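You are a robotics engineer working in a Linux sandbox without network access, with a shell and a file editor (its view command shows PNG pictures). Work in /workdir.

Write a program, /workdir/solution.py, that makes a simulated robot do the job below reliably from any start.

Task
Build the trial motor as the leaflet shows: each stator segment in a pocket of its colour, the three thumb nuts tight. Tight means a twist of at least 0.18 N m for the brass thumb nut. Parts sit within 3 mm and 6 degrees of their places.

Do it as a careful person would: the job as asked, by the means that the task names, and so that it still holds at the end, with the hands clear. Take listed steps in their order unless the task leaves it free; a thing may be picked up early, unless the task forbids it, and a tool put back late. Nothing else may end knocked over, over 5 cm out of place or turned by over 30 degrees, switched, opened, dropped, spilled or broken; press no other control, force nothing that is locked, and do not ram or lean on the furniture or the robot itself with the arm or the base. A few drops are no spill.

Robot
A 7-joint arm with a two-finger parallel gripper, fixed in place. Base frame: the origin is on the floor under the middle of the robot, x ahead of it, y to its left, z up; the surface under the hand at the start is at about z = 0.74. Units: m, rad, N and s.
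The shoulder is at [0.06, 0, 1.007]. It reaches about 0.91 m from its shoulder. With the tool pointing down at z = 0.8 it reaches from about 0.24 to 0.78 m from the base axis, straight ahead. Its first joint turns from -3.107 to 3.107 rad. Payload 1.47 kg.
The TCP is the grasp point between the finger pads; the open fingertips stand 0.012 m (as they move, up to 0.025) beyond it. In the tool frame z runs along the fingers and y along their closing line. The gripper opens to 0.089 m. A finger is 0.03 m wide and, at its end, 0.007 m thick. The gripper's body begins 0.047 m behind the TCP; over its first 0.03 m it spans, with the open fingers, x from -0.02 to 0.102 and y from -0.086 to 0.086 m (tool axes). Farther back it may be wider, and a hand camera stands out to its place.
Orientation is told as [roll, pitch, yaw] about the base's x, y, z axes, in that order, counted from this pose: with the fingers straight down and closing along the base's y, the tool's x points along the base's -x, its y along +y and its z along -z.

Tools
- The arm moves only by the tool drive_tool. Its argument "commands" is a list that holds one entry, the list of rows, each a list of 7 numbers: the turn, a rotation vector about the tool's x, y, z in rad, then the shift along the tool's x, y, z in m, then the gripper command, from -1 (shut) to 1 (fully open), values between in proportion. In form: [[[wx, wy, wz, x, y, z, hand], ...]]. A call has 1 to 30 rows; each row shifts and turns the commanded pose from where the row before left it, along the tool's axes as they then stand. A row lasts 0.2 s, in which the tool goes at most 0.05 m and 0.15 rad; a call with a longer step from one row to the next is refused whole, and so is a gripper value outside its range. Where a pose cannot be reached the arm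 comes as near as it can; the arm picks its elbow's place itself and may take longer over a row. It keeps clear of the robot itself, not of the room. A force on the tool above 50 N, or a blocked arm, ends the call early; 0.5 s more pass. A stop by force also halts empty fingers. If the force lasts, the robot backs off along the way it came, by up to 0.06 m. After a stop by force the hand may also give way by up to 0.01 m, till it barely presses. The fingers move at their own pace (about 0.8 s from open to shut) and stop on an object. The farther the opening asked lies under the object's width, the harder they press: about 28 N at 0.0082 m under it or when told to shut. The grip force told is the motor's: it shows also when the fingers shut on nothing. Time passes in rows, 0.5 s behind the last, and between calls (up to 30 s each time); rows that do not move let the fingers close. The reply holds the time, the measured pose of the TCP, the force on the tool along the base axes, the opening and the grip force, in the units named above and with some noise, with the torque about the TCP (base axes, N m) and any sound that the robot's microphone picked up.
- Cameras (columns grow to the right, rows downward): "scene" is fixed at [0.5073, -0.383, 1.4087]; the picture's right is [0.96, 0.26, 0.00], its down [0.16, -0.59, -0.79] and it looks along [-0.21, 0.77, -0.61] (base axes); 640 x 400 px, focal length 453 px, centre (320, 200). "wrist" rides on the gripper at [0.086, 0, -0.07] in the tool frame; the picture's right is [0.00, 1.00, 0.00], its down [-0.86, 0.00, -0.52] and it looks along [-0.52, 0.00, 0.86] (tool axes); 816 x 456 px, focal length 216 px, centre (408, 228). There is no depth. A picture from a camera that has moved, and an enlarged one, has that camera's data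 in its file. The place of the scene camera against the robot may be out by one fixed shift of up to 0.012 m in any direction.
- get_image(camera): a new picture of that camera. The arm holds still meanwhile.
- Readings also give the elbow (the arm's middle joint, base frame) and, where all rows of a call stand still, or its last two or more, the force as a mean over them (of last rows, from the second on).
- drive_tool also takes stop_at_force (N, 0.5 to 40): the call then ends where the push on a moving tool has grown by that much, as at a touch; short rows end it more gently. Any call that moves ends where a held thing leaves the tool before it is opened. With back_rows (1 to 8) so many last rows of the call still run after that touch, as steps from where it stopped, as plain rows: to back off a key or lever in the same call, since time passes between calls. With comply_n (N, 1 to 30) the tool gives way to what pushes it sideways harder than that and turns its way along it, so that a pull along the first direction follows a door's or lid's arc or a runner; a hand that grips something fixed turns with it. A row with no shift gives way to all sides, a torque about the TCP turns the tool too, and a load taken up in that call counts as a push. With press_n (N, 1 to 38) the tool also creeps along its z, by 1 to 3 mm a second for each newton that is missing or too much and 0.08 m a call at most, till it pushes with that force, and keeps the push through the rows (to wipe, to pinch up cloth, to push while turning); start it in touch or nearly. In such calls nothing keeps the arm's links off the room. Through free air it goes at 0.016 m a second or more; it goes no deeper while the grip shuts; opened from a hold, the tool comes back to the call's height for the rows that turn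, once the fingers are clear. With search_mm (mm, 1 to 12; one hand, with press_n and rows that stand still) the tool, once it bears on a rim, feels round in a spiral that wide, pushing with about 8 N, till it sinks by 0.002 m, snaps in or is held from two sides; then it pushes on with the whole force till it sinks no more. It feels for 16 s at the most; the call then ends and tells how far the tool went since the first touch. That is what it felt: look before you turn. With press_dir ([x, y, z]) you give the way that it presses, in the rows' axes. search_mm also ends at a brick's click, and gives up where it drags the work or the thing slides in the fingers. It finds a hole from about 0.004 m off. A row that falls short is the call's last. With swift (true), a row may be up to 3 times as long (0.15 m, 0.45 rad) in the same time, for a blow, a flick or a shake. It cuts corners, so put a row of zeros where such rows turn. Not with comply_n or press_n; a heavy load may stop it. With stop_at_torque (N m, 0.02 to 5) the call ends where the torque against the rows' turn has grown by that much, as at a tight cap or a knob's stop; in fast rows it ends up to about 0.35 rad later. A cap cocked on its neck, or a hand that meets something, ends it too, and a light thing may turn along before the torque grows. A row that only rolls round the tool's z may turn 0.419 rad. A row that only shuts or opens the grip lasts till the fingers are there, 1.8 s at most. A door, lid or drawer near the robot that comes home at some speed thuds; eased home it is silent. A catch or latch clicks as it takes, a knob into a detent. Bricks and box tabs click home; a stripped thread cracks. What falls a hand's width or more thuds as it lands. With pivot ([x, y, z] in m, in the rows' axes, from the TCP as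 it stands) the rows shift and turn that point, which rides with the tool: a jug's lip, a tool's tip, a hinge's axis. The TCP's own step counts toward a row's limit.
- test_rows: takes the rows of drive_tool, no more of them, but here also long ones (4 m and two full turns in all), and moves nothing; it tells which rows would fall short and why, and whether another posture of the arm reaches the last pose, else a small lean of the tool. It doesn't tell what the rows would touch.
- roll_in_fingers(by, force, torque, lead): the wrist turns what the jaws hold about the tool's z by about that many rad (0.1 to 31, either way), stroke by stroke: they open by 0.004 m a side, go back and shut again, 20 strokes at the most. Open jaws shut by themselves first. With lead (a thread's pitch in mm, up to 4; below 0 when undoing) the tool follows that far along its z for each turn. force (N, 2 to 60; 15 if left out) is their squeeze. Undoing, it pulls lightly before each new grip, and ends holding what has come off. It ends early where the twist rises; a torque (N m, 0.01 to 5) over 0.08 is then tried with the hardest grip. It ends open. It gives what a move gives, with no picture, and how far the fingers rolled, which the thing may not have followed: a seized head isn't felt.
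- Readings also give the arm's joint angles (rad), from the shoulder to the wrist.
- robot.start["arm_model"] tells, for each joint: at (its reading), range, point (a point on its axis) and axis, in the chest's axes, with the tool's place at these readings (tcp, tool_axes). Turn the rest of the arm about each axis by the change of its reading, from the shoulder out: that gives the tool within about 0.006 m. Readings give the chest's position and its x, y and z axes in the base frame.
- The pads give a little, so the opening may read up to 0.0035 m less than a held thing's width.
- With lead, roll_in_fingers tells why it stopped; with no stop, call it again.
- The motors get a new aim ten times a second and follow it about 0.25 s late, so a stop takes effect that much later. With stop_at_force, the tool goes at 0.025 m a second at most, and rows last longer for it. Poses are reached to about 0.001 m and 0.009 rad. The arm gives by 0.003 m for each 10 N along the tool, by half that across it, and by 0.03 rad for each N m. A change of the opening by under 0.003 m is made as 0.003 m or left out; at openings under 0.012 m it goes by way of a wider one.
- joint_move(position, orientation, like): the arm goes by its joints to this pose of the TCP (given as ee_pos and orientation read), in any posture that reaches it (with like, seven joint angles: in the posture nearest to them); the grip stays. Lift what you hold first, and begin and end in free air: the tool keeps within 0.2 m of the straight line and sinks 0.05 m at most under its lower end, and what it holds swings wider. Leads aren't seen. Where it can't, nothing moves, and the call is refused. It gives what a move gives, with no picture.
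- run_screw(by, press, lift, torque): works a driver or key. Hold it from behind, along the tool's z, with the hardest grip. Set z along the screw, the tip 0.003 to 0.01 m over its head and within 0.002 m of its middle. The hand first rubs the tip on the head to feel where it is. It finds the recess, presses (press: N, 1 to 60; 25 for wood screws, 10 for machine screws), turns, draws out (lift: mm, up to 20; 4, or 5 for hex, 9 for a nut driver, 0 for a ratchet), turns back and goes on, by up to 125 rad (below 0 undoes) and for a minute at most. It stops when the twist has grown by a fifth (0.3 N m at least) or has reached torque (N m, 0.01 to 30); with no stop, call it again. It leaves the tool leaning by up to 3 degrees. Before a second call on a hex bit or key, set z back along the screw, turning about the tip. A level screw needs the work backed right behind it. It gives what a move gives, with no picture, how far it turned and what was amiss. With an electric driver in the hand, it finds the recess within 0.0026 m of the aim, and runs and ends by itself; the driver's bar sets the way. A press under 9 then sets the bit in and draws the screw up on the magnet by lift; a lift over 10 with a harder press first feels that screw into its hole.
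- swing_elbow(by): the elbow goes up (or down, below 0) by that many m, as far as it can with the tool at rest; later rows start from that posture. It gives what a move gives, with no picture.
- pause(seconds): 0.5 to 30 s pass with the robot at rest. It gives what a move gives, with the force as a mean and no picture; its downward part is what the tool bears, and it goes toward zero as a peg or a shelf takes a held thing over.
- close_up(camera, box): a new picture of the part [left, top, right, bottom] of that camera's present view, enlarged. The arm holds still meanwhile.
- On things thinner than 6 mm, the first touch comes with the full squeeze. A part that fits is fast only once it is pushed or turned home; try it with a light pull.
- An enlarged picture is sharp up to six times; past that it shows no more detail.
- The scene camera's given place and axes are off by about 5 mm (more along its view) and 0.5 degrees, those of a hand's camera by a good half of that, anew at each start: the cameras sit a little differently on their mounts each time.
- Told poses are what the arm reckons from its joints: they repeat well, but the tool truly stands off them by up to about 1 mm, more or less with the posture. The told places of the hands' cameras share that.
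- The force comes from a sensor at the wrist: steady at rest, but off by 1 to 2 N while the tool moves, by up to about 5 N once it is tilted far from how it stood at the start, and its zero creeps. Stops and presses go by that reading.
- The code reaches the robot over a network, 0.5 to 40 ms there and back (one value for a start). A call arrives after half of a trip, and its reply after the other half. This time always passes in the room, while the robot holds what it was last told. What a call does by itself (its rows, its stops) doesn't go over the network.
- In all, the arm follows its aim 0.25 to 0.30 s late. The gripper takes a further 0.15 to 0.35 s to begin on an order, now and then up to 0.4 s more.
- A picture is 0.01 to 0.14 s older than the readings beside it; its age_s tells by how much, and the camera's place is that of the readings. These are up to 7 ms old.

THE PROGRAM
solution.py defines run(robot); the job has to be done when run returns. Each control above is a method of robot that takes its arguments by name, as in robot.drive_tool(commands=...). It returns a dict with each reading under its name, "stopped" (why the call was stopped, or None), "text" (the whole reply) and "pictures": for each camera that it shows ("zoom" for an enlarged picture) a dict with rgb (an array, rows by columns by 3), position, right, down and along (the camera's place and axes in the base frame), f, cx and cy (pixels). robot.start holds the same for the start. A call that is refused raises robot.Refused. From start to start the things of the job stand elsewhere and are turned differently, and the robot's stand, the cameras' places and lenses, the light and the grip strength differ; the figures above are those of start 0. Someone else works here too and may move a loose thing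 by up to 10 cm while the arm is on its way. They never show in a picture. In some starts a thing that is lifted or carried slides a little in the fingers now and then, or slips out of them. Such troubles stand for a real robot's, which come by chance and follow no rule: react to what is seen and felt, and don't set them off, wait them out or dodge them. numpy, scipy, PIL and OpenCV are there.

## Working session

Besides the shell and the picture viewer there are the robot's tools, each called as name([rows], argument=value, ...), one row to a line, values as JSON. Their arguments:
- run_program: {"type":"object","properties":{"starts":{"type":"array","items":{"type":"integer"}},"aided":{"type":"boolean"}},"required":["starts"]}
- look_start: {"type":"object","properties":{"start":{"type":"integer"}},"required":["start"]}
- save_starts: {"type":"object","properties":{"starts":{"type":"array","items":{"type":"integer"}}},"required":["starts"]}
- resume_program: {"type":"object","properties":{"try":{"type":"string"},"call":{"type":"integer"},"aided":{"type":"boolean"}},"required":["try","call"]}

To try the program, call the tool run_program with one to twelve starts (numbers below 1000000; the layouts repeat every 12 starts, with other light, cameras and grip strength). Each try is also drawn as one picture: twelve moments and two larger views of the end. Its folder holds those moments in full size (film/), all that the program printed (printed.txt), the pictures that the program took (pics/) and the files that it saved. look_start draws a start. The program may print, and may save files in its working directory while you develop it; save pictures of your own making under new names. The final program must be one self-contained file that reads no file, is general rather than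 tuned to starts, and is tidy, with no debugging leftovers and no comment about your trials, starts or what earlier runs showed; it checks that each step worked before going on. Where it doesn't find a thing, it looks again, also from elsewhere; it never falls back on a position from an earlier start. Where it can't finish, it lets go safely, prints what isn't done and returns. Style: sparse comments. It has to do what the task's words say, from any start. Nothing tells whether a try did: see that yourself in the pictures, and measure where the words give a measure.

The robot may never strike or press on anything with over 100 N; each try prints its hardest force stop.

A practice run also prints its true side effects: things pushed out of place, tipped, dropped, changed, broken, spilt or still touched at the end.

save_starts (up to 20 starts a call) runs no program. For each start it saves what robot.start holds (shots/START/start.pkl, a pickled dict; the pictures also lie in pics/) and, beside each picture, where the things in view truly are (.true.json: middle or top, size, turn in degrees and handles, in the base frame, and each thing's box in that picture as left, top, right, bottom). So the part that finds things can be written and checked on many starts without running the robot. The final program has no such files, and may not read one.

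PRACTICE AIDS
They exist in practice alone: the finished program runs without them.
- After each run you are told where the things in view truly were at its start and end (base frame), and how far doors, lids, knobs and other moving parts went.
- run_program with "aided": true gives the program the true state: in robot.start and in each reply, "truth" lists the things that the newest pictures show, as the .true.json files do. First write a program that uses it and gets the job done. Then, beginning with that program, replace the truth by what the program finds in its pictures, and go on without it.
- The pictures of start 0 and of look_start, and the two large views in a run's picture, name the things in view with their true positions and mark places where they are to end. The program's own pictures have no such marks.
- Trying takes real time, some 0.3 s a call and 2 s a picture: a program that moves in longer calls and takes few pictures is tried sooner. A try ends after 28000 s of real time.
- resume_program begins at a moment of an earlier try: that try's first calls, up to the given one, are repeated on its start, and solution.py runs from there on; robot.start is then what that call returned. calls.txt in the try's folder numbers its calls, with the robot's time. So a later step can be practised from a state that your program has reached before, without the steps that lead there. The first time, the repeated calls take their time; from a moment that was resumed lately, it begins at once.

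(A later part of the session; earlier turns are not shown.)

```bash
cd /workdir; cat src/f_arm.py src/h_handling.py
```

```text
# ---------------------------------------------------------------- the arm

CAMERA_AXES = np.array([[0, 1, 0], [-.856, 0, -.517], [-.517, 0, .856]]).T
TWIST_LIMIT = 2.8
LINK_RADIUS = .055
BODY_ROOM = .19


def box_gap(points, boxes):
    """The least distance from the points to the boxes, below zero inside one."""
    near = points[((points > boxes.min((0, 1)) - .03) & (points < boxes.max((0, 1)) + .03)).all(1)]
    d = np.maximum(boxes[:, :1] - near, near - boxes[:, 1:])
    return (norm(np.maximum(d, 0)) + np.minimum(d.max(-1), 0)).min(initial=.03)


def lowest(pose, boxes):
    return pose.p[2] + (boxes * pose.R[2]).min(1).sum(1).min()


def between(a, b, t):
    return Pose(a.p + t * (b.p - a.p), a.R @ rot(t * rotvec(a.R.T @ b.R)))


def apart(a, b):
    return norm(b.p - a.p), norm(rotvec(a.R.T @ b.R))


def straight(a, b, step=.03, turn=.12):
    distance, angle = apart(a, b)
    n = int(max(distance / step, angle / turn)) + 1
    return [between(a, b, (i + 1) / n) for i in range(n)]


class Arm:
    """Keeps track of the commanded pose and turns paths into rows."""

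    def __init__(self, robot):
        model = robot.start['arm_model']
        joints = np.array(model['point']) + robot.start['chest position']
        along = np.array(model['tool_axes'][2])
        to_tcp = np.array(model['tcp']) - model['point'][5]
        self.robot, self.shoulder = robot, joints[1]
        self.span = norm(joints[3] - joints[1]) + norm(joints[5] - joints[3])
        self.length, self.crank = to_tcp @ along, norm(np.cross(to_tcp, along))
        self.lens = robot.start['pictures']['wrist']
        self.asked = OPEN
        self.read(robot.start)
        self.aim = self.pose

    def read(self, reply):
        self.reply = reply
        self.pose = Pose(np.array(reply['ee_pos'], float),
                         Rotation.from_euler('xyz', reply['orientation']).as_matrix() @ DOWN)
        self.width, self.force = reply['gripper_width'], np.array(reply['wrist_force'], float)
        return reply.get('stopped')

    def azimuth(self, p):
        return bearing_of(p - self.shoulder)

    def around(self, azimuth, radius, height):
        return self.shoulder * FLAT + radius * heading(azimuth) + height * UP

    def polar(self, pose):
        """Azimuth, radius, height, lean (two) and the wrist's twist of a pose."""
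        az = self.azimuth(pose.p)
        R = rot(-az * UP) @ pose.R
        axis = np.cross(-UP, R[:, 2])
        lean = unit(axis) * np.arctan2(norm(axis), -R[2, 2])
        return np.array([az, norm((pose.p - self.shoulder)[:2]), pose.p[2], *lean[:2],
                         -bearing_of(rot(-lean) @ R[:, 0])])

    def unpolar(self, c):
        return Pose(self.around(*c[:3]), rot(c[0] * UP) @ rot([c[3], c[4], 0]) @ hand(-c[5]))

    def wrist(self, pose):
        z, out = pose.R[:, 2], heading(self.azimuth(pose.p))
        return pose.p - self.length * z - self.crank * unit(out - (out @ z) * z)

    def links(self, pose):
        """Middles of balls that hold the wrist and the forearm."""
        wrist = self.wrist(pose)
        side, back = heading(self.azimuth(wrist) + TAU / 4), unit(self.shoulder - wrist)
        return wrist + np.array([.03 * side, -.03 * side, .06 * back, .12 * back, .18 * back])

    def spare(self, pose):
        return self.span - norm(self.wrist(pose) - self.shoulder)

    def leeway(self, pose):
        """How much nearer to the robot's body the wrist may come."""
        return (self.wrist(pose) - self.shoulder) @ heading(self.azimuth(pose.p)) - BODY_ROOM

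    def reaches(self, pose):
        az, *_, twist = self.polar(pose)
        return self.spare(pose) > .006 and self.leeway(pose) > 0 and abs(twist) + pose.tilt < TWIST_LIMIT and abs(az) < 1.95

    def drawn_in(self, pose):
        """The pose, nearer to the base if it is out of reach."""
        while self.spare(pose) < .005 and norm((pose.p - self.shoulder)[:2]) > .3:
            pose = pose + -.003 * heading(self.azimuth(pose.p))
        return pose

    def swing(self, a, b, step=.04, turn=.13):
        """A path round the base that starts and ends softly; the hand tips over only in the arm's plane."""
        a, b = self.polar(a), self.polar(b)
        knots = np.array([a, a, b, b])
        if abs(a[4] - b[4]) > .3:
            knots[1:3, 3] = 0.
        d = np.diff(knots, axis=0)
        marks = np.cumsum(np.r_[0, 1e-6 + np.maximum(np.hypot(d[:, 0] * max(a[1], b[1]), d[:, 1]) / step,
                                                     (abs(d[:, 0] - d[:, 5]) + norm(d[:, 3:5])) / turn)])
        n = int(marks[-1])
        steps = np.ones(n + 1) if n < 2 else np.r_[.5, np.ones(n), .5]
        at = np.cumsum(np.r_[0, steps]) / steps.sum() * marks[-1]
        return [self.unpolar(c) for c in np.array([np.interp(at, marks, column) for column in knots.T]).T]

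    def follow(self, path, **options):
        """Drives through the poses and tells why it stopped early, if it did."""
        grip = float(np.clip(2 * self.asked / OPEN - 1, -1, 1))
        for i in range(0, len(path), 30):
            piece = path[i:i + 30]
            steps = [a.inv() @ b for a, b in zip([self.aim] + piece, piece)]
            rows = [[*map(float, rotvec(s.R)), *map(float, s.p), grip] for s in steps]
            stopped = self.read(self.robot.drive_tool(commands=[rows], **options))
            distance, angle = apart(self.pose, piece[-1])
            if not stopped and norm(self.force) < 8 and (distance > .012 or angle > .08) and 'press_n' not in options:
                stopped = 'the arm fell short'
            self.aim = self.pose if stopped or 'press_n' in options else piece[-1]
            if stopped:
                return stopped

    def glide(self, path):
        """Follows a path through free air."""
        stopped = self.follow(path)
        if not stopped and norm(self.force) > 12:
            stopped, self.aim = 'something is in the way', self.pose
        return stopped

    def move(self, goal, step=.03, **options):
        return self.follow(straight(self.aim, goal, step), **options)

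    def feel(self, goal, force):
        """Goes slowly towards the goal till something is touched."""
        return self.move(goal, .0025, stop_at_force=force)

    def resync(self):
        """In free air the commanded pose is the measured one, up to rounding."""
        distance, angle = apart(self.aim, self.pose)
        if distance > .001 or angle > .007:
            self.aim = self.pose

    def settle(self, goal):
        for _ in range(4):
            if abs(goal.p - self.pose.p).max() < .00062 and abs(rotvec(goal.R @ self.pose.R.T)).max() < .007:
                break
            self.aim = self.pose
            stopped = self.glide(straight(self.aim, goal) + [goal])
            if stopped:
                return stopped
        self.aim = goal

    def awry(self):
        """Whether the elbow or the wrist has wandered out of the arm's plane."""
        q = np.abs(self.reply['joint angles'])
        return q[4] > 1.9 or self.pose.tilt < .2 and max(q[2], q[4]) > .5

    def straighten(self):
        """Goes by the joints to a plain posture, with the fingers down at the present height."""
        az, radius, height, _, _, twist = self.polar(self.pose)
        twist = np.clip(twist, -2, 2)
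        for higher in (0, .08):
            goal = Pose(self.around(az, np.clip(radius, .4, .52), height + higher), hand(az - twist))
            orientation = Rotation.from_matrix(goal.R @ DOWN).as_euler('xyz').tolist()
            plain = [float(a) for a in (az, 0, 0, 1.4, 0, 1.4, twist)]
            with suppress(self.robot.Refused):
                self.read(self.robot.joint_move(position=goal.p.tolist(), orientation=orientation, like=plain))
                break
        self.aim = self.pose

    def grip(self, width):
        self.asked = min(max(width, 0.), OPEN)
        return self.follow([self.aim])

    def picture(self, point, zoom):
        x, y, z = (self.pose.inv()(point) - CAMERA_AT) @ CAMERA_AXES
        half = np.array([self.lens['cx'], self.lens['cy']])
        middle = np.clip(half + self.lens['f'] * np.array([x, y]) / max(z, .01), half / zoom, 2 * half - half / zoom)
        box = [int(round(v)) for v in (*(middle - half / zoom), *(middle + half / zoom))]
        return self.robot.close_up(camera='wrist', box=box)['pictures']['zoom']


# ---------------------------------------------------------------- taking and putting down

FIRM_HOLD = (.002, .0006, .0003, .003, .004, .02)
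LOOSE_HOLD = (.003, .002, .003, .02, .08, .04)


def cramped(gap):
    return 1500 * max(0., .006 - gap) + 30 * (gap < .0005)


class Handling(Bench):
    """Plans grasps, takes parts up and puts them down."""

    def __init__(self, robot):
        super().__init__(robot)
        self.tried, self.bad_spots, self.searches = [], [], 0

    def strain(self, pose):
        """The cost of turning the wrist to a pose and of holding it there."""
        twist = self.arm.polar(pose)[5]
        return (.2 * abs(twist - self.arm.polar(self.arm.pose)[5]) + 3 * max(0., abs(twist) + pose.tilt - 2.3)
                + 2 * pose.tilt * abs(twist) + 30 * max(0., .05 - self.arm.leeway(pose)))

    def plan_grasp(self, part, seats):
        """Gives the cheapest grasp on a part, with its cost."""
        arm, kind, options = self.arm, part.kind, []
        for grasp in kind.grasps:
            pose = part.pose @ grasp.pose
            if arm.reaches(pose) and arm.reaches(pose + .03 * UP):
                on_part = (kind.rest or ORIGIN).inv() @ grasp.pose
                suits = grasp.suits and any(arm.reaches(seat @ on_part) for seat in seats)
                detour = 0 if suits else 3 if grasp.rights or not kind.rest else 8
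                failures = sum(d < .01 and a < .2 for d, a in (apart(pose, t) for t in self.tried))
                options.append((grasp.cost + detour + 2 * failures + self.strain(pose), replace(grasp, suits=suits), pose))
        points, best = self.obstacles(part), (np.inf, None)
        for cost, grasp, pose in sorted(options, key=lambda o: o[0]):
            for extra, play in ((0, .016), (1, .008)):
                if cost + extra < best[0]:
                    opening = min(OPEN, grasp.width + grasp.doubt / 2 + (-.011 if grasp.inside else play))
                    total = cost + extra + cramped(min(self.gap(pose + h * UP, opening, points) for h in (0, .025)))
                    if total < best[0]:
                        best = (total, replace(grasp, opening=opening))
        return best

    def over(self, part, grasp, room):
        """The pose above a grasp at which the fingers are that far over the part's top."""
        goal = part.pose @ grasp.pose
        return goal + (part.points[:, 2].max() - lowest(goal, hand_boxes(grasp.width)[:1]) + room) * UP

    def station(self, part, grasp):
        """The pose from which the part is looked at before it is taken; its camera looks from above."""
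        pose = self.over(part, grasp, .045)
        if pose.R[2, 0] < -.1:
            pose = Pose(part.pose.p + (part.kind.height + .06) * UP - .03 * heading(pose.yaw), hand(pose.yaw))
        return self.arm.drawn_in(pose)

    def approach(self, name, seats):
        """Goes over a part of this name, and looks till it is seen where the hand is."""
        part, unclear = None, []
        for _ in range(8):
            choice = [part] if part else [p for p in self.loose if p.kind.name == name]
            if not choice:
                self.look_for(name)
                continue
            (_, grasp), chosen = min(((self.plan_grasp(p, seats), p) for p in choice), key=lambda o: o[0][0])
            if grasp is None:
                self.loose, part = [p for p in self.loose if p not in choice], None
                continue
            station, place = self.station(chosen, grasp), chosen.pose.p
            distance, angle = apart(self.arm.pose, station)
            if part and distance < .012 and angle < .4:
                return part, grasp
            self.arm.asked = grasp.opening
            self.travel(station)
            if self.arm.awry():
                self.unwind()
                self.travel(station)
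            seen = self.notice(self.view(place + chosen.kind.looks.face * UP, 1.8), place, .13)
            if chosen in self.loose and any(norm(place - p) < .008 for p in unclear):
                return chosen, grasp
            self.loose = [p for p in self.loose if p is not chosen]
            seen = [p for p in seen if p.kind.name == name]
            part = next((p for p in seen if norm(p.pose.p - place) < .012), None)
            if not seen:
                unclear.append(place)
                self.look_round(name, place)
        raise Trouble(f'the {name} is not found in reach')

    def look_round(self, name, place):
        """Looks for a part, standing or fallen, near a place."""
        self.may_lie.add(name)
        self.arm.asked = OPEN
        for side in (1, -1) if self.arm.polar(self.arm.pose)[5] > 0 else (-1, 1):
            self.notice(self.overlook(place, side), place, .3)
            if self.missing(name, self.loose) < 1:
                return

    def clear_fixture(self, name):
        """Takes a part that has fallen on the motor back to the table."""
        stray = self.find_stray(name)
        grasp = stray and self.plan_grasp(stray, [])[1]
        if grasp:
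            self.lost, self.arm.asked = stray.pose.p, grasp.opening
            self.travel(self.over(stray, grasp, .03))
            self.take(stray, grasp)
            self.lost = None
            self.put_down()

    def look_for(self, name):
        """Looks over the whole table, from another side each time."""
        self.searches += 1
        if self.searches > 8:
            raise Missing(f'no {name} part is found')
        self.may_lie.add(name)
        self.arm.asked = OPEN
        radius, height, side = ((.6, .27, -1), (.45, .27, 1), (.62, .31, 1), (.4, .31, -1))[self.searches % 4]
        self.take_stock(self.sweep(radius, height, side))
        if self.missing(name, self.loose):
            self.clear_fixture(name)

    def take(self, part, grasp):
        arm, kind = self.arm, part.kind
        goal, over = part.pose @ grasp.pose, self.over(part, grasp, .008)
        self.tried.append(goal)
        arm.asked = grasp.opening
        if apart(arm.aim, over)[1] > .15:
            self.drive(straight(arm.aim, arm.drawn_in(over + .03 * UP)))
        self.drive(straight(arm.aim, over) + [over])
        self.settle(over)
        if arm.feel(goal + -grasp.doubt * UP, 5):
            if arm.pose.p[2] > goal.p[2] + .002 + grasp.doubt:
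                raise Trouble(f'the fingers met something on the way to the {kind.name}')
            arm.move(arm.pose + (tip(grasp.width - 2 * grasp.doubt) - tip(arm.width) + .001) * UP)
        arm.grip(grasp.width + .016 if grasp.inside else 0.)
        least, most = max(.005, grasp.width - .006 - 2 * grasp.doubt), grasp.width + .004 + .001 * grasp.cost
        if not grasp.inside and not least < arm.width < most:
            arm.grip(grasp.opening)
            raise Trouble(f'the {kind.name} is not between the fingers')
        planned, actual = grasp.pose.inv(), arm.pose.inv() @ part.pose
        between_tips = grasp.pose([0, 0, tip(grasp.width)])
        R = rot(rotvec(actual.R @ planned.R.T) * EY) @ planned.R
        self.load = Load(kind, Pose(actual(between_tips) * (1 - EY) - R @ between_tips, R), grasp)
        if kind.rest and (grasp.suits or grasp.rights):
            self.load = Load(KINDS[kind.name], self.load.held @ kind.rest, grasp)
        self.loose = [p for p in self.loose if p is not part]
        self.tried.pop()
        stuck = arm.move(arm.drawn_in(over), .005, stop_at_force=5 if grasp.doubt and part.rank < .015 else 20)
        self.check_hold(stuck)
        if stuck:
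            self.let_go(grasp.opening, .05)
            raise Trouble(f'the {kind.name} does not come up')

    def fetch(self, name, seats):
        """Takes a part in a grasp that suits its seat, first putting it where that is possible."""
        for _ in range(6):
            part, grasp = self.approach(name, seats)
            self.take(part, grasp)
            if grasp.suits:
                return
            self.put_down()
        raise Trouble(f'no good hold on the {name} is found')

    def attitudes(self, azimuth):
        """The hand's orientations in which the held part can be put down, with their costs."""
        load = self.load
        if load.grasp.rights:
            return [(hand(azimuth + t, lean), 2 * (max(load.grasp.rights) - lean))
                    for lean in load.grasp.rights for t in (0, -.4, .4, -.8, .8)]
        if load.kind.rest:
            yaws = azimuth + ALL_ROUND[::2]
        else:
            twists = (0., -.4, .4) if load.held.tilt > .2 else (-TAU / 4, TAU / 4)
            yaws = azimuth - np.array(twists) - load.held.inv().yaw
        return [(rot(a * UP) @ load.held.R.T, 0.) for a in yaws]

    def free_place(self):
        """A pose for the held part on a bare spot of the table, from where it is easy to take."""
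        arm, load, points = self.arm, self.load, self.obstacles()
        hull = ConvexHull(np.array(self.known_top + list(self.plate(PLATE_BODY)))[:, :2]).equations
        spots = np.array([arm.around(az, r, self.table) for az in np.arange(-.6, 1.8, .05)
                          for r in np.arange(.36, .69, .025)])
        outside = (spots[:, :2] @ hull[:, :2].T + hull[:, 2]).max(1)
        room = cKDTree(points[:, :2]).query(spots[:, :2])[0] - min(load.kind.radius, .055)
        costs = 3 * norm(spots - arm.pose.p) + 60 * np.maximum(0, .045 - room) + 40 * np.maximum(0, outside + .03)
        costs += sum(10 * (norm(spots - spot) < .07) for spot in self.bad_spots)
        onward = [g for g in load.kind.grasps if load.kind.rest and (g.suits or g.rights)]
        best = (np.inf, None)
        for i in np.argsort(costs)[:80]:
            for R, cost in self.attitudes(arm.azimuth(spots[i])) if costs[i] < best[0] else ():
                body = load.kind.body @ (R @ load.held.R).T
                place = Pose(spots[i] - body.min(0) - np.ptp(body, axis=0) * FLAT / 2, R @ load.held.R)
                pose = place @ load.held.inv()
                cost += costs[i] + self.strain(pose)
                if cost < best[0] and arm.reaches(pose):
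                    cost += cramped(self.gap(pose, load.grasp.width + .02, points) - .004)
                    cost += cramped(cKDTree(place(load.kind.body)).query(points, distance_upper_bound=.03)[0].min() - .01)
                    if onward and cost < best[0]:
                        cost += min([8] + [self.strain(p) + cramped(self.gap(p, g.width + .016, points) - .004)
                                           for g in onward for p in [place @ g.pose] if arm.reaches(p) and arm.spare(p) > .025])
                    best = min(best, (cost, place), key=lambda o: o[0])
        if best[1] is None:
            raise Trouble('there is no room to put the part down')
        return best[1]

    def put_down(self):
        arm, load = self.arm, self.load
        place = self.free_place()
        goal, spot = place @ load.held.inv(), place.p * FLAT + self.table * UP
        self.bad_spots.append(spot)
        self.travel(goal + .05 * UP)
        self.settle(goal + .05 * UP)
        margin = load.slide + load.grasp.doubt
        touched = arm.feel(goal + -margin * UP, 4)
        self.check_hold(touched)
        if not touched or arm.pose.p[2] > goal.p[2] + margin:
            load.slide = min(load.slide + .012, .05)
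            raise Trouble('the table is not felt where it should be')
        if load.grasp.suits or load.grasp.rights:
            self.bad_spots.pop()
        self.loose.append(Part(load.kind, upright(spot, place.yaw)))
        self.let_go(load.grasp.width + (-.011 if load.grasp.inside else .02), load.kind.height + .01)

    def let_go(self, opening, height):
        self.load = None
        self.arm.grip(opening)
        self.rise(height)

    def measure_load(self, margin):
        """Sees how the part lies in the fingers now, if it can; a slide has to match the picture better by that margin."""
        arm, load = self.arm, self.load
        kind, top = load.kind, upright(load.kind.height * UP)

        def outline(eye):
            return moved((shaded_nut_outline if kind.name == 'nut' else kind.outline)(top(eye)), top.inv())
        view = self.view((arm.pose @ load.held)([0, 0, kind.looks.face]), 1.7 if kind.radius > .05 else 2.5)
        view.least_shown = .3
        slack = LOOSE_HOLD if load.grasp.inside else FIRM_HOLD
        score, pose = refine([view], outline, arm.pose @ load.held @ top, slack, (2.5, 2, 1.2, .7, .7), arm.pose.R)
        pads = upright((tip(arm.width) - .004) * UP)
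        to_beat, slides = max(score + margin, .55), np.arange(-.003, .019 if kind.name == 'rotor' else .01, .003)
        for pitch in sorted(np.linspace(-.48, .48, 37), key=abs) if kind.name == 'rotor' else [0.]:
            poses = [arm.pose @ pads @ Pose(z * UP, rot(pitch * EY)) @ pads.inv() @ load.held @ top for z in slides]
            rough = view.search(outline, poses, .009, .0015)[1]
            slid = refine([view], outline, rough, LOOSE_HOLD, (2, 1.2, .7, .7), arm.pose.R)
            if slid[0] > to_beat:
                score, pose = slid
                to_beat = score + .02
            if score > .8:
                break
        if score > .45:
            load.held = arm.pose.inv() @ pose @ top.inv()
        return score > .45
```

```bash
cd /workdir; cat src/g_bench.py; cat dev/log.py; cat dev/resume.sh; cat dev/sum.sh dev/tr.sh
```

```text
# ---------------------------------------------------------------- the bench

SURVEY_BOX = [190, 16, 626, 260]
TABLE_COLOUR = np.array([75, 135, 95])
PLATE_HALF, RIM_TOP = .09, .044


@dataclass
class Load:
    """A part in the hand, with its pose in the tool frame and how far it may have slid from there."""
    kind: Kind
    held: Pose
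    grasp: Grasp
    slide: float = .012


class Bench:
    """Knows what stands where on the table, and moves the hand clear of it."""

    def __init__(self, robot):
        self.robot, self.arm = robot, Arm(robot)
        self.mount, self.gain, self.table = np.zeros(6), 1., TABLE_GUESS
        self.housing = self.plate = self.studs = self.leaflet = self.load = self.lost = self.before = None
        self.loose, self.stands, self.built, self.known_top, self.may_lie = [], [], [], [], set()

    def obstacles(self, without=None):
        clouds = [p.points for p in self.loose + self.stands + self.built if p is not without]
        if self.studs:
            clouds += [self.studs(HOUSING_BODY), self.plate(PLATE_BODY)]
        if self.leaflet:
            clouds.append(self.leaflet(LEAFLET_BODY))
        return np.vstack(clouds + [np.zeros((1, 3))])

    def gap(self, pose, width, points):
        """The room between the arm's end and the points."""
        points = points[norm(points - pose.p) < .5]
        links = cdist(self.arm.links(pose), points).min(initial=1.) - LINK_RADIUS
        return min(box_gap(pose.inv()(points), hand_boxes(width)), links)

    def passes(self, pose, points, floor):
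        width = max(self.arm.width, self.arm.asked)
        if lowest(pose, hand_boxes(width)) < self.table + floor:
            return False
        if self.load:
            at, body = pose @ self.load.held, self.load.kind.body
            box = np.array([[body.min(0), body.max(0)]])
            if lowest(at, box) < self.table + floor or box_gap(at.inv()(points), box) < .014:
                return False
        return self.gap(pose, width, points) > .014

    def drive(self, path):
        self.expect_free(self.arm.glide(path))

    def expect_free(self, stopped):
        self.check_hold(stopped)
        if stopped:
            raise Trouble(f'the arm was stopped: {stopped}')

    def check_hold(self, stopped=None):
        load, arm = self.load, self.arm
        if load and ('left the tool' in (stopped or '') or not load.grasp.inside and arm.width < load.grasp.width / 3):
            self.load, self.lost = None, arm.pose.p
            raise Trouble(f'the {load.kind.name} has left the fingers')

    def travel(self, goal, floor=.06):
        """Goes up, round and down to the goal, no higher than the things on the way ask."""
        arm, points = self.arm, self.obstacles()
        distance, angle = apart(arm.pose, goal)
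        if not self.load and (distance > .1 or angle > .5):
            self.unwind()
        arm.resync()
        way, need = arm.swing(arm.aim, goal), []
        for pose in way:
            while pose.p[2] < self.table + .42 and not self.passes(arm.drawn_in(pose), points, floor):
                pose = pose + .008 * UP
            need.append(pose.p[2])
        need = maximum_filter1d(need, 3)
        level = np.minimum(np.maximum.accumulate(need), np.maximum.accumulate(need[::-1])[::-1])
        way = [arm.drawn_in(pose + (z - pose.p[2]) * UP) for pose, z in zip(way, level)]
        path = straight(arm.aim, way[0]) + way[:1]
        for a, b in zip(way, way[1:]):
            path += straight(a, b, .048, .145)
        self.drive(path + way[-1:] + straight(way[-1], goal) + [goal])

    def rise(self, height):
        """Lifts the empty hand straight up."""
        arm = self.arm
        arm.resync()
        goal = arm.drawn_in(arm.aim + height * UP)
        for _ in range(3):
            stopped = arm.follow(straight(arm.aim, goal, .02) + [goal])
            if 'left the tool' not in (stopped or ''):
                return self.expect_free(stopped)

    def rise_to(self, height):
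        if self.arm.pose.p[2] < self.table + height - .005:
            self.rise(self.table + height - self.arm.pose.p[2])

    def unwind(self):
        if self.arm.awry():
            try:
                self.rise_to(.29)
            except Trouble:
                if self.arm.pose.p[2] < self.table + .2:
                    raise
            self.arm.straighten()

    def settle(self, goal):
        self.expect_free(self.arm.settle(goal))

    def view(self, point, zoom):
        return self.screened(View(self.arm.picture(point, zoom), self.mount, self.gain))

    def screened(self, view):
        width = self.load.grasp.width if self.load and self.load.grasp.inside else self.arm.width
        view.screens = [(self.arm.pose.inv(), lo - .0007, hi + .0007) for lo, hi in hand_boxes(width)[:8]]
        return view

    def overlook(self, p, side):
        """Takes a wide picture of a place from above."""
        arm = self.arm
        yaw = arm.azimuth(p) - side * TAU / 4
        self.travel(arm.drawn_in(Pose(p * FLAT + (self.table + .2) * UP - .05 * heading(yaw), hand(yaw))), .13)
        return self.view(p, 1.4)

    def sweep(self, radius, height, side=1.):
        """Takes pictures of the whole table in reach."""
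        arm, views = self.arm, []
        azimuths = np.linspace(-.5, 1.75, 8) if side > 0 else np.linspace(-.4, 1.8, 8)
        for az in azimuths[::1 if arm.azimuth(arm.pose.p) < .6 else -1]:
            self.travel(Pose(arm.around(az, radius, self.table + height), hand(az - side * TAU / 4)), .13)
            picture = self.robot.close_up(camera='wrist', box=SURVEY_BOX)['pictures']['zoom']
            views.append(self.screened(View(picture, self.mount, self.gain)))
        return views

    def explore(self):
        """Finds the housing, the leaflet and the parts, and calibrates the camera on the way."""
        arm = self.arm
        twist = arm.reply['joint angles'][6]
        start = Pose(arm.aim.p * FLAT + max(arm.aim.p[2], self.table + .3) * UP, rot(.15 * twist * UP) @ arm.aim.R)
        self.drive(straight(arm.aim, start))
        for radius, side in ((.56, 1), (.46, -1), (.62, -1)):
            views = self.sweep(radius, .31, side)
            self.balance(views)
            found = [p for v in views for p in self.housings(v)]
            if found:
                break
        else:
            raise Trouble('the housing is not found')
        self.housing = max(found, key=lambda p: p.score).pose
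        self.leaflet = find_leaflet(views, self.housing, arm.azimuth(self.housing.p))
        self.measure_housing()
        for view in views:
            view.remount(self.mount)
        self.leaflet = find_leaflet(views, self.housing, arm.azimuth(self.housing.p))
        self.take_stock(views)
        self.remember_fixture()

    def balance(self, views):
        greens = np.vstack([v.img[v.masks['table']][::20, :3] for v in views])
        change = TABLE_COLOUR / np.median(greens, 0) if len(greens) else np.ones(3)
        self.gain = self.gain * change
        for view in views:
            view.recolour(change)

    def housings(self, view):
        kind = KINDS['housing']
        for _, deepest, length in blobs(view, view.masks['pale'], self.table + RIM_TOP):
            if kind.looks.lengths[0] < length < kind.looks.lengths[1]:
                score, pose = match_housing(view, deepest * FLAT + self.table * UP, np.radians(kind.looks.turns), .016)
                if score > kind.looks.good:
                    yield Part(kind, upright(pose.p, pose.yaw), score)

    def measure_housing(self):
        arm, views = self.arm, []
        middle = self.housing.p + .04 * UP
        stations = [(-2.5, .04, 0, .2), (-1.15, .16, .35, .18), (0, .04, 0, .2), (1.15, -.02, -.35, .2), (2.5, .04, 0, .2)]
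        for turn, back, lean, height in stations[::1 if arm.polar(arm.pose)[5] > 0 else -1]:
            yaw = arm.azimuth(middle) + turn
            R = hand(yaw, -lean)
            self.travel(Pose(middle + height * UP + back * heading(yaw) - R @ CAMERA_AT, R), .125)
            views.append(self.view(middle, 1.7))
        self.mount, self.housing = calibrate(views, self.housing, FLAT + UP)
        self.find_studs(views)
        self.table = self.housing.p[2]
        self.table = self.touch(self.studs(.06 * heading(TAU / 6) + RIM_TOP * UP), self.studs.yaw + TAU / 6) - RIM_TOP
        self.mount, self.housing = calibrate(views, upright(self.housing.p * FLAT + self.table * UP, self.housing.yaw), FLAT)
        self.find_studs(views)
        self.pockets = [upright(self.housing(POCKET_RADIUS * heading(a)), self.housing.yaw + a - TAU / 4) for a in NINTHS]
        marks = self.housing(.0605 * heading(NINTHS) + RIM_TOP * UP)
        paint = np.median([v.colours(v.project(marks))[:, :3] for v in views], 0)
        self.colours = [max(PAINT, key=lambda c: rgb @ PAINT[c][:3]) for rgb in paint]
        if any(self.colours.count(c) != 3 for c in PAINT):
            raise Trouble('the colours of the pockets are not clear')

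    def find_studs(self, views):
        def best(outline, yaws):
            poses = [upright(self.housing.p, a) for a in yaws]
            return max(poses, key=lambda pose: sum(v.search(outline, [pose], 0, step)[0] for v in views))
        step = .5 * MM
        self.studs = best(stud_outline, self.housing.yaw + TAU / 18 + NINTHS[:3])
        step = 2 * MM
        self.plate = best(plate_outline, np.radians(np.arange(0, 90, 1.5)))

    def touch(self, point, radial):
        """Feels the height of a surface with the closed fingertips."""
        arm = self.arm
        yaw = arm.azimuth(point) + wrap(radial + TAU / 4 - arm.azimuth(point), np.pi)
        over = Pose(point + (tip(0) + .008) * UP, hand(yaw))
        arm.asked = 0.
        self.travel(over, .125)
        self.settle(over)
        if not arm.feel(over + -.016 * UP, 4):
            raise Trouble('the housing is not felt')
        height = arm.pose.p[2] - tip(0)
        self.drive(straight(arm.aim, over + .07 * UP))
        return height

    def fixture_views(self, stations):
        self.arm.asked, views = OPEN, []
        for pose in stations:
            self.travel(pose)
            self.settle(pose)
            views.append(self.view(self.housing.p + .04 * UP, 1.6))
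        return views

    def remember_fixture(self):
        """Keeps two pictures of the motor from above, against which a part that falls on it will show."""
        R = hand(self.arm.azimuth(self.housing.p) - np.copysign(1.2, self.arm.polar(self.arm.pose)[5]), .2)
        stations = [Pose(self.housing.p + .3 * UP + R @ (side * EY - CAMERA_AT), R) for side in (-.06, .06)]
        self.before = (stations, self.fixture_views(stations))

    def find_stray(self, name):
        """Looks for a part that lies on the motor or its plate."""
        kind, (stations, before) = KINDS[name], self.before
        views, reach = self.fixture_views(stations), PLATE_HALF + .03

        def over_plate(P):
            return abs(self.plate.inv()(P)[..., :2]).max(-1) < reach + kind.height
        known = np.vstack([p.points for p in self.loose] + [np.zeros((0, 3))])
        news = [novelty(a, b, self.table + .04, over_plate) * (b.masks['mirror'] | ~b.masks['table']) * b.clear_of(known)
                for a, b in zip(before, views)]
        across = np.arange(-reach, reach, .004)
        grid = self.plate(np.stack(np.meshgrid(across, across, np.arange(.015, .15, .004)), -1).reshape(-1, len(across), 3))
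        blurred = [cv2.GaussianBlur(m.astype(np.float32), (0, 0), .6 * kind.radius / v.pixel(self.housing.p))
                   for m, v in zip(news, views)]
        start = grid.reshape(-1, 3)[np.prod([v.colours(v.project(grid), m) for m, v in zip(blurred, views)], 0).argmax()]
        colours = kind.looks.masks + (('neutral', 'mirror', 'copper') if name in PAINT else ('copper',) if name == 'nut' else ('neutral',))
        maps = [.8 * m + .6 * np.any([v.masks[c] for c in colours], 0) - .8 for m, v in zip(news, views)]
        area, pose = fit_body(views, maps, kind.body, start, self.table - MM)
        return stray_part(name, pose) if area > max(.1 * kind.radius ** 2, 30 * MM ** 2) else None

    def on_fixture(self, p):
        if abs(self.plate.inv()(p)[:2]).max() < PLATE_HALF:
            return True
        if self.leaflet:
            x, y, _ = self.leaflet.inv()(p)
            return abs(x) < LEAFLET_WIDTH / 2 + .005 and y > -.005
        return False

    def may_stand(self, p):
        return .24 < norm((p - self.arm.shoulder)[:2]) < .97 and not self.on_fixture(p)

    def missing(self, name, parts=()):
        return KINDS[name].count - sum(p.kind.name == name for p in [*self.built, *parts])

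    def dropped_parts(self, view, standing, wanted):
        """Looks for parts in any attitude in what the motor and the standing parts leave unexplained."""
        kinds = [k for name in self.may_lie if self.missing(name) for k in [KINDS[name], *FALLEN.get(name, ())]]
        sure = [p for p in standing if p.score > .78] + self.stands
        clear = view.clear_of(np.vstack([self.studs(HOUSING_BODY), self.plate(PLATE_BODY)] + [p.points for p in sure]))
        return detect(view, self.table, kinds, lambda p: wanted(p) and all(norm(p - s.pose.p) > s.rank for s in sure), clear)

    def take_stock(self, views):
        """Makes the list of loose parts anew from pictures of the whole table."""
        def best(found):
            kept = []
            for part in sorted(found, key=lambda p: (-p.rank, p.slant / 3 - p.score)):
                if self.missing(part.kind.name, kept) and not any(overlap(part, other) for other in kept):
                    kept.append(part)
            return kept
        found = [p for v in views for p in detect(v, self.table, [KINDS['stand']] + AT_FIRST_SIGHT, self.may_stand)]
        standing = best(found)
        self.may_lie |= {k.name for k in LOOSE if self.missing(k.name, standing)}
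        kept = best(found + [p for v in views for p in self.dropped_parts(v, standing, self.may_stand)])
        self.stands = [p for p in kept if not p.kind.grasps] or self.stands
        self.loose = [p for p in kept if p.kind.grasps]
        self.known_top += [p.pose.p for p in kept if p.score > .75 and not p.kind.rest]

    def notice(self, view, near, within):
        """Brings the list of loose parts up to date round a place, and gives those that the picture shows."""
        def wanted(p):
            return norm((p - near)[:2]) < within and self.may_stand(p)
        for part in self.loose[:]:
            top = part.points[part.kind.body[:, 2] > min(part.kind.looks.face, part.kind.height) - .006]
            shown = view.shows(top)
            bare = view.colours(view.project(top), view.masks['table'].astype(np.float32))[shown]
            if shown.mean() > .6 and wanted(part.pose.p) and bare.mean() > .85:
                self.loose.remove(part)
        found, seen = detect(view, self.table, [k for k in AT_FIRST_SIGHT if self.missing(k.name)], wanted), []
        for part in sorted(found + self.dropped_parts(view, found, wanted), key=lambda p: (-p.rank, -p.score)):
            clash = [other for other in self.loose + self.stands if overlap(part, other)]
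            if not any(other in seen or other.rank > part.rank + MM for other in clash):
                self.loose = [other for other in self.loose if other not in clash] + [part]
                seen.append(part)
        return seen


def overlap(a, b):
    """Whether two finds claim the same room."""
    if norm((a.pose.p - b.pose.p)[:2]) > a.kind.radius + b.kind.radius:
        return False
    small, large = sorted((a, b), key=lambda p: p.kind.radius)
    if a.kind.name != b.kind.name and small.score > .85 and norm(a.pose.p - b.pose.p) > .03:
        return False
    return norm((large.points - small.pose.p)[:, :2]).min() < max(.004, .6 * min(small.kind.radius, .02))




# ---- dev logging
import time as _time
np.set_printoptions(suppress=True,precision=1,linewidth=200)
_NAMES={'bearing':'bearing','red':'red st','yellow':'yellow st','blue':'blue st','rotor':'magnet','ring':'terminal','spacer':'spacer','shield':'shield','nut':'nut'}
_LOG=open('log.txt','w'); _TR=open('trace.txt','w')
def _p(*a): print(*a,file=_LOG,flush=True)
class _R:
    def __init__(s,r): s.r=r; s.start=r.start; s.Refused=r.Refused; s.n=0; s.truth=[]; s.t=0
    def __getattr__(s,k):
        f=getattr(s.r,k)
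        def g(**a):
            d=f(**a); s.n+=1; s.t=d.get('t',s.t)
            if k=='close_up': s.truth=d.get('truth',[])
            st=d.get('stopped')
            if k!='close_up' and 'ee_pos' in d: print('#%d %.1f %s'%(s.n,s.t,k[:5]),len(a.get('commands',[[]])[0]),np.array(d['ee_pos'])*1e3,np.degrees(d['orientation']),'F',np.array(d['wrist_force']),'T',np.array(d['ft_torque'])*100,'w%.1f g%.0f'%(d['gripper_width']*1e3,d['gripper_force']),'q',' '.join('%.2f'%x for x in d['joint angles']),(st or '')[:200],file=_TR,flush=True)
            if st and 'changed by as much' not in st: _p('   !! #%d'%s.n,k,st[:110])
            for l in d['text'].split('\n'):
                if any(w in l.lower() for w in ('sound','heard','short','thud','click','crack')): _p('   ~~ #%d'%s.n,l[:150])
            if k=='joint_move': _p('   joint_move #%d'%s.n,np.round(d['joint angles'],1))
            if k=='roll_in_fingers': _p('   roll',d.get('fingers rolled'),d.get('strokes'),np.array(d['ee_pos'])*1e3)
            return d
        return g
def _true(job,name,p):
    c=[t for t in job.robot.truth if _NAMES.get(name.split()[-1],'?') in t['name']]
    if not c: return ''
    t=min(c,key=lambda t:norm(np.array(t['centre'])-p)); e=(np.array(t['centre'])-p)*1e3
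    return 'true-est %s yaw %s tilt %s'%(e,t['yaw'],t['tilt']) if norm(e)<60 else ''
def _mid(kind,pose): return pose((kind.body.min(0)+kind.body.max(0))/2)
def _wrap(cls,name,after):
    f=getattr(cls,name)
    def g(s,*a,**k):
        t=_time.process_time(); before=s.load.held if s.load else None
        try: r=f(s,*a,**k)
        except Trouble as e: _p('#%d t%.0f %s RAISES %s'%(s.robot.n,s.robot.t,name,e),s.arm.pose.p*1e3,'w%.1f'%(s.arm.width*1e3)); raise
        m=after(s,r,before,*a)
        if m is not None: _p('#%d t%.0f %s'%(s.robot.n,s.robot.t,name),m)
        return r
    setattr(cls,name,g)
def _ix(p): return FALLEN[p.kind.name].index(p.kind) if p.kind in FALLEN.get(p.kind.name,()) else -1
def _pl(s,p): return '%s%d(%d,%d)'%(p.kind.name[:3]+('/%d/'%_ix(p) if p.kind.rest else ''),p.score*100,p.pose.p[0]*1e3,p.pose.p[1]*1e3)
def _q(s): return np.round(s.arm.reply['joint angles'],1)[[2,4,6]]
_wrap(Bench,'measure_housing',lambda s,r,b:'mount %s H %s %.1f studs %.1f plate %.1f %s CAL=%s'%(s.mount*1e3,s.housing.p*1e3,np.degrees(s.housing.yaw),np.degrees(s.studs.yaw),np.degrees(s.plate.yaw),''.join(c[0] for c in s.colours),np.round(np.r_[s.mount,s.housing.p,s.housing.yaw,s.gain],5).tolist()))
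_wrap(Bench,'touch',lambda s,r,b,p,a:'%.1f expected %.1f'%(r*1e3,p[2]*1e3))
_wrap(Bench,'take_stock',lambda s,r,b,v:'%d '%len(s.loose)+' '.join(_pl(s,p) for p in s.loose+s.stands)+(' leaflet %s'%(s.leaflet.p*1e3) if s.leaflet else ' NO LEAFLET'))
_wrap(Bench,'notice',lambda s,r,b,*a:' '.join(_pl(s,p) for p in r)+' | %d'%len(s.loose))
_wrap(Handling,'approach',lambda s,r,b,*a:'%s lean %.2f tw %.1f cost %.1f open %.0f suits %d rights %s %s'%(_pl(s,r[0]),(r[0].pose@r[1].pose).tilt,s.arm.polar(r[0].pose@r[1].pose)[5],r[1].cost,r[1].opening*1e3,r[1].suits,r[1].rights,_true(s,r[0].kind.name,_mid(r[0].kind,r[0].pose))))
_wrap(Handling,'take',lambda s,r,b,*a:'w%.1f F%s q%s'%(s.arm.width*1e3,s.arm.force,_q(s)))
_wrap(Handling,'put_down',lambda s,r,b:_pl(s,s.loose[-1])+' q%s'%_q(s))
_SC=[]
_refine=refine
def refine(*a,**k):
    r=_refine(*a,**k); _SC.append(r[0]); return r
def _sc(n=2):
    r=' '.join('%.2f'%x for x in _SC[-n:]); return r
def _clr(cls,name):
    f=getattr(cls,name)
    def g(*a): _SC.clear(); return f(*a)
    setattr(cls,name,g)
_clr(Handling,'measure_load'); _clr(Job,'inspect')
_wrap(Handling,'measure_load',lambda s,r,b,m:'%s %s d%s r%s w%.1f %s'%('' if r else 'UNSEEN','%.2f>%.2f'%(_SC[0],max(_SC)),(s.load.held.p-b.p)*1e3,np.degrees(rotvec(s.load.held.R@b.R.T)),s.arm.width*1e3,_true(s,s.load.kind.name,_mid(s.load.kind,s.arm.pose@s.load.held))))
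_wrap(Job,'foot',lambda s,r,b:'%.1f F%s'%(r*1e3,s.arm.force))
_wrap(Job,'push',lambda s,r,b,g,l:'left %.1f w%.1f'%((s.arm.pose.p[2]-g[2])*1e3,s.arm.width*1e3))
_wrap(Job,'press',lambda s,r,b,*a:'proud %.1f'%(r*1e3))
_wrap(Job,'turn',lambda s,r,b,*a:'%.1f'%r)
_wrap(Job,'inspect',lambda s,r,b,f,seat:'%s %.2f high %s %s'%(f.kind,max(_SC),r and '%.1f'%(r*1e3),_true(s,f.kind,_mid(KINDS[f.kind],seat))))
_fb=fit_body
def fit_body(v,m,b,st,fl):
    r=_fb(v,m,b,st,fl); _p('   fit area %.0f start %s tilt %.0f'%(r[0]*1e6,st*1e3,np.degrees(np.arccos(r[1].R[2,2])))); return r
_wrap(Bench,'find_stray',lambda s,r,b,n:'none' if r is None else '%s size %s %s'%(r.pose.p*1e3,np.ptp(r.kind.body,axis=0)*1e3,_true(s,n,_mid(r.kind,r.pose))))
import json as _json
def _P(p): return None if p is None else np.r_[p.p,rotvec(p.R)].round(6).tolist()
def _U(v): return None if v is None else Pose(np.array(v[:3]),rot(v[3:]))
def _dump(s):
    L=lambda ps:[(p.kind.name,_ix(p),_P(p.pose)) for p in ps]
    d=dict(mount=s.mount.tolist(),gain=np.array(s.gain).tolist(),table=float(s.table),poses=[_P(x) for x in (s.housing,s.plate,s.studs,s.leaflet)],pockets=[_P(x) for x in s.pockets],colours=s.colours,loose=L(s.loose),stands=L(s.stands),built=L(s.built),top=np.round(s.known_top,3).tolist(),lie=list(s.may_lie),asked=float(s.arm.asked))
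    open('states.txt','a').write('%d %s\n'%(s.robot.n,_json.dumps(d)))
def _restore(s):
    d=STATE; L=lambda ps:[Part(KINDS[n] if i<0 else FALLEN[n][i],_U(v)) for n,i,v in ps]
    s.mount,s.gain,s.table=np.array(d['mount']),np.array(d['gain']),d['table']; s.housing,s.plate,s.studs,s.leaflet=map(_U,d['poses'])
    s.pockets=[_U(x) for x in d['pockets']]; s.colours=d['colours']; s.loose,s.stands,s.built=L(d['loose']),L(d['stands']),L(d['built'])
    s.known_top=[np.array(x) for x in d['top']]; s.may_lie=set(d['lie']); s.arm.asked=d['asked']; s.remember_fixture()
_mp=Job.mount_part
def _mount(s,fit):
    _dump(s); _p('#%d ---- %s'%(s.robot.n,fit.kind))
    if len(s.built)>=STOP_AFTER: raise SystemExit
    return _mp(s,fit)
Job.mount_part=_mount
STATE=None; STOP_AFTER=99; FIRST=0
_run=run
def run(robot):
    t=_time.process_time()
    r=_R(robot); r.n=FIRST
    if STATE:
        r.start['pictures']['wrist']={'f':215.6,'cx':408.,'cy':228.}; Job.explore=_restore
    try: _run(r)
    except SystemExit: pass
    finally: _p('cpu %.0f'%(_time.process_time()-t))
#!/bin/bash
# usage: resume.sh run call [stop_after] [extra.py]: builds a solution that carries on from the state saved at that call
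cd /workdir
echo "STATE=_json.loads('''$(grep "^$2 " runs/$1/states.txt | tail -1 | cut -d' ' -f2-)'''); FIRST=$2; STOP_AFTER=${3:-99}" > /tmp/state.py
dev/build.sh dev/log.py /tmp/state.py $4
#!/bin/bash
# usage: sum.sh NNN : notable lines of each log of a run
for d in /workdir/runs/$1_*; do echo "== $(basename $d) $(grep -o 'H \[[^]]*\]' $d/log.txt) $(tail -1 $d/log.txt)"; grep -E "RAISES|!!|~~|UNSEEN|find_stray|press proud|high None" $d/log.txt | grep -v "twist at the wrist rose\|held thing left\|find_stray none\|has left the fingers\|proud -\?0\.[0-9]\|~~.*click" | cut -c1-${2:-140} | head -${3:-8}; done
#!/bin/bash
# tr.sh run from to
awk -F'[# ]' -v a=$2 -v b=$3 '$2>=a && $2<=b' /workdir/runs/$1/trace.txt | sed -E 's/ q [-0-9. ]+/ /; s/ +/ /g; s/\[ /[/g; s/^(#[0-9]+) [0-9.]+ drive/\1/' | cut -c1-${4:-135}
```

```bash
cd /workdir; sed -n '/---- bearing/,$p' runs/051_start1050/log.txt | tail -45 | cut -c1-170; dev/tr.sh 051_start1050 528 546; cut -d' ' -f1 runs/051_start1050/states.txt | tr '\n' ' '
```

```text
#520 t903 approach nut96(500,65) lean 0.00 tw -1.3 cost 0.0 open 42 suits 1 rights () 
#528 t914 take w25.5 F[-0.4 -0.3 -0.7] q[-0.4  0.2 -1.4]
#530 t918 measure_load  0.97>0.97 d[-0.7  0.   0.1] r[-0.   0.1 -0. ] w25.5 
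#533 t922 foot 106.0 F[-0.5 -0.3  0.3]
   roll 13.003 5 [416.6 393.7 875.5]
   roll 13.003 5 [416.7 393.4 870.8]
   !! #538 roll_in_fingers the twist at the wrist rose to the torque asked for
   roll 11.868 6 [416.6 393.9 871.4]
#538 t1073 turn 37.9
#541 t1075 inspect nut 0.66 high 0.0 
#545 ---- nut
#547 t1086 notice nut94(550,99) nut93(642,186) | 2
#547 t1086 approach nut94(550,99) lean 0.00 tw 1.3 cost 0.0 open 42 suits 1 rights () 
#551 t1092 take w25.5 F[ 0.  -0.2 -0.6] q[-0.1  0.1  1.3]
#553 t1097 measure_load  0.96>0.96 d[-0.7  0.3  0.1] r[-0.   0.1 -0. ] w25.5 
#556 t1101 foot 105.3 F[-0.1  0.   0.5]
   roll 13.003 5 [311.8 443.  875.7]
   roll 13.003 5 [311.6 442.9 871.2]
   !! #561 roll_in_fingers the twist at the wrist rose to the torque asked for
   roll 11.711 6 [312.  443.  870.1]
#561 t1262 turn 37.7
#564 t1265 inspect nut 0.91 high -1.0 
#568 ---- nut
#570 t1276 notice nut95(643,185) | 1
#570 t1276 approach nut95(643,185) lean 0.00 tw 1.2 cost 0.0 open 42 suits 1 rights () 
#574 t1282 take w26.5 F[-0.4 -0.3 -0.6] q[ 0.  -0.   1.2]
#576 t1286 measure_load  0.90>0.90 d[-1.1  0.   0.2] r[ 0.  0. -0.] w26.5 
#578 t1289 foot 106.6 F[ 0.  -0.4  0.4]
   roll 13.003 6 [406.5 509.6 876.2]
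   roll 13.003 6 [406.5 510.  871.5]
   roll 13.003 6 [407.  509.4 871.2]
   !! #587 roll_in_fingers the twist at the wrist rose to the torque asked for
   roll 0.175 2 [406.  510.  872.6]
#587 t1461 turn 39.2
#590 t1463 inspect nut 0.78 high -0.6 
   !! #598 roll_in_fingers the twist at the wrist rose to the torque asked for
   roll 0.017 2 [416.7 393.8 870.9]
#598 t1487 turn 0.0
   !! #604 roll_in_fingers the twist at the wrist rose to the torque asked for
   roll 0.367 2 [310.7 443.4 870.7]
#604 t1508 turn 0.4
   !! #610 roll_in_fingers the twist at the wrist rose to the torque asked for
   roll 0.349 2 [406.5 509.3 870.4]
#610 t1530 turn 0.3
cpu 54
#528 4 [500.3 64.9 788.7] [-0.1 0.1 -99. ] F [-0.4 -0.3 -0.7] T [4. -6. 0.] w25.5 g28 
#529 17 [418.7 394.1 897. ] [0. 0.4 -60.1] F [-0.2 -0.1 -0.4] T [-1. -4. 0.] w25.5 g28 
#531 2 [416.6 393.7 888.6] [0. -0.3 -60.2] F [-0.2 -0.2 -0.4] T [2. -2. 1.] w25.5 g27 
#532 2 [416.1 394.8 888.6] [0. 0. -59.8] F [-0.4 -0.1 -0.4] T [1. -6. 0.] w25.5 g28 
#533 7 [416.4 394.1 877.9] [0. 0. -59.9] F [-0.5 -0.3 0.3] T [-2. -6. -2.] w25.5 g28 stopped in row 6: the force on the tool changed by
#534 963.3 roll_ 0 [416.6 393.7 875.5] [0.1 0.2 103.1] F [-0.1 -0.1 0.1] T [1. -2. 0.] w38.7 g0 
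#535 2 [416.5 393.9 872.3] [-0.1 -0.3 103.1] F [0.1 -0.3 -0.2] T [4. 1. 0.] w38.7 g0 
#536 1013.8 roll_ 0 [416.7 393.4 870.8] [-0.6 0.5 78.1] F [-0.2 -0.1 -0.1] T [0. -4. 0.] w38.7 g0 
#537 2 [416.6 394.6 872.9] [0.2 -0.3 78.1] F [-0.1 -0.4 -0.1] T [4. -3. 0.] w38.7 g0 
#538 1073.0 roll_ 0 [416.6 393.9 871.4] [-0.3 -0.5 149.4] F [0. 0. -0.1] T [0. 0. 0.] w38.7 g0 the twist at the wrist rose to the torqu
#539 1 [416.6 393.9 871.4] [-0.3 -0.5 149.4] F [0.1 -0.1 0. ] T [1. 1. 0.] w38.7 g0 
#540 5 [416.7 393.5 941.8] [-0.3 -0.5 149.4] F [0. 0. -0.1] T [0. 0. 0.] w38.7 g0 
#542 11 [324. 524.4 954.3] [0. 11.4 165.8] F [-0.1 0. -0.1] T [0. -2. -1.] w88.4 g0 
#544 10 [294.9 407.8 954. ] [0. 11.4 165.8] F [0. -0.1 -0.1] T [1. 0. 0.] w88.4 g0 
#546 17 [550.2 98.8 825.8] [0.1 0.1 122.4] F [-0.1 0. 0. ] T [-2. -2. -1.] w42.4 g0 
42 76 96 130 160 179 199 232 254 277 298 350 370 388 420 450 469 518 545 568 
```

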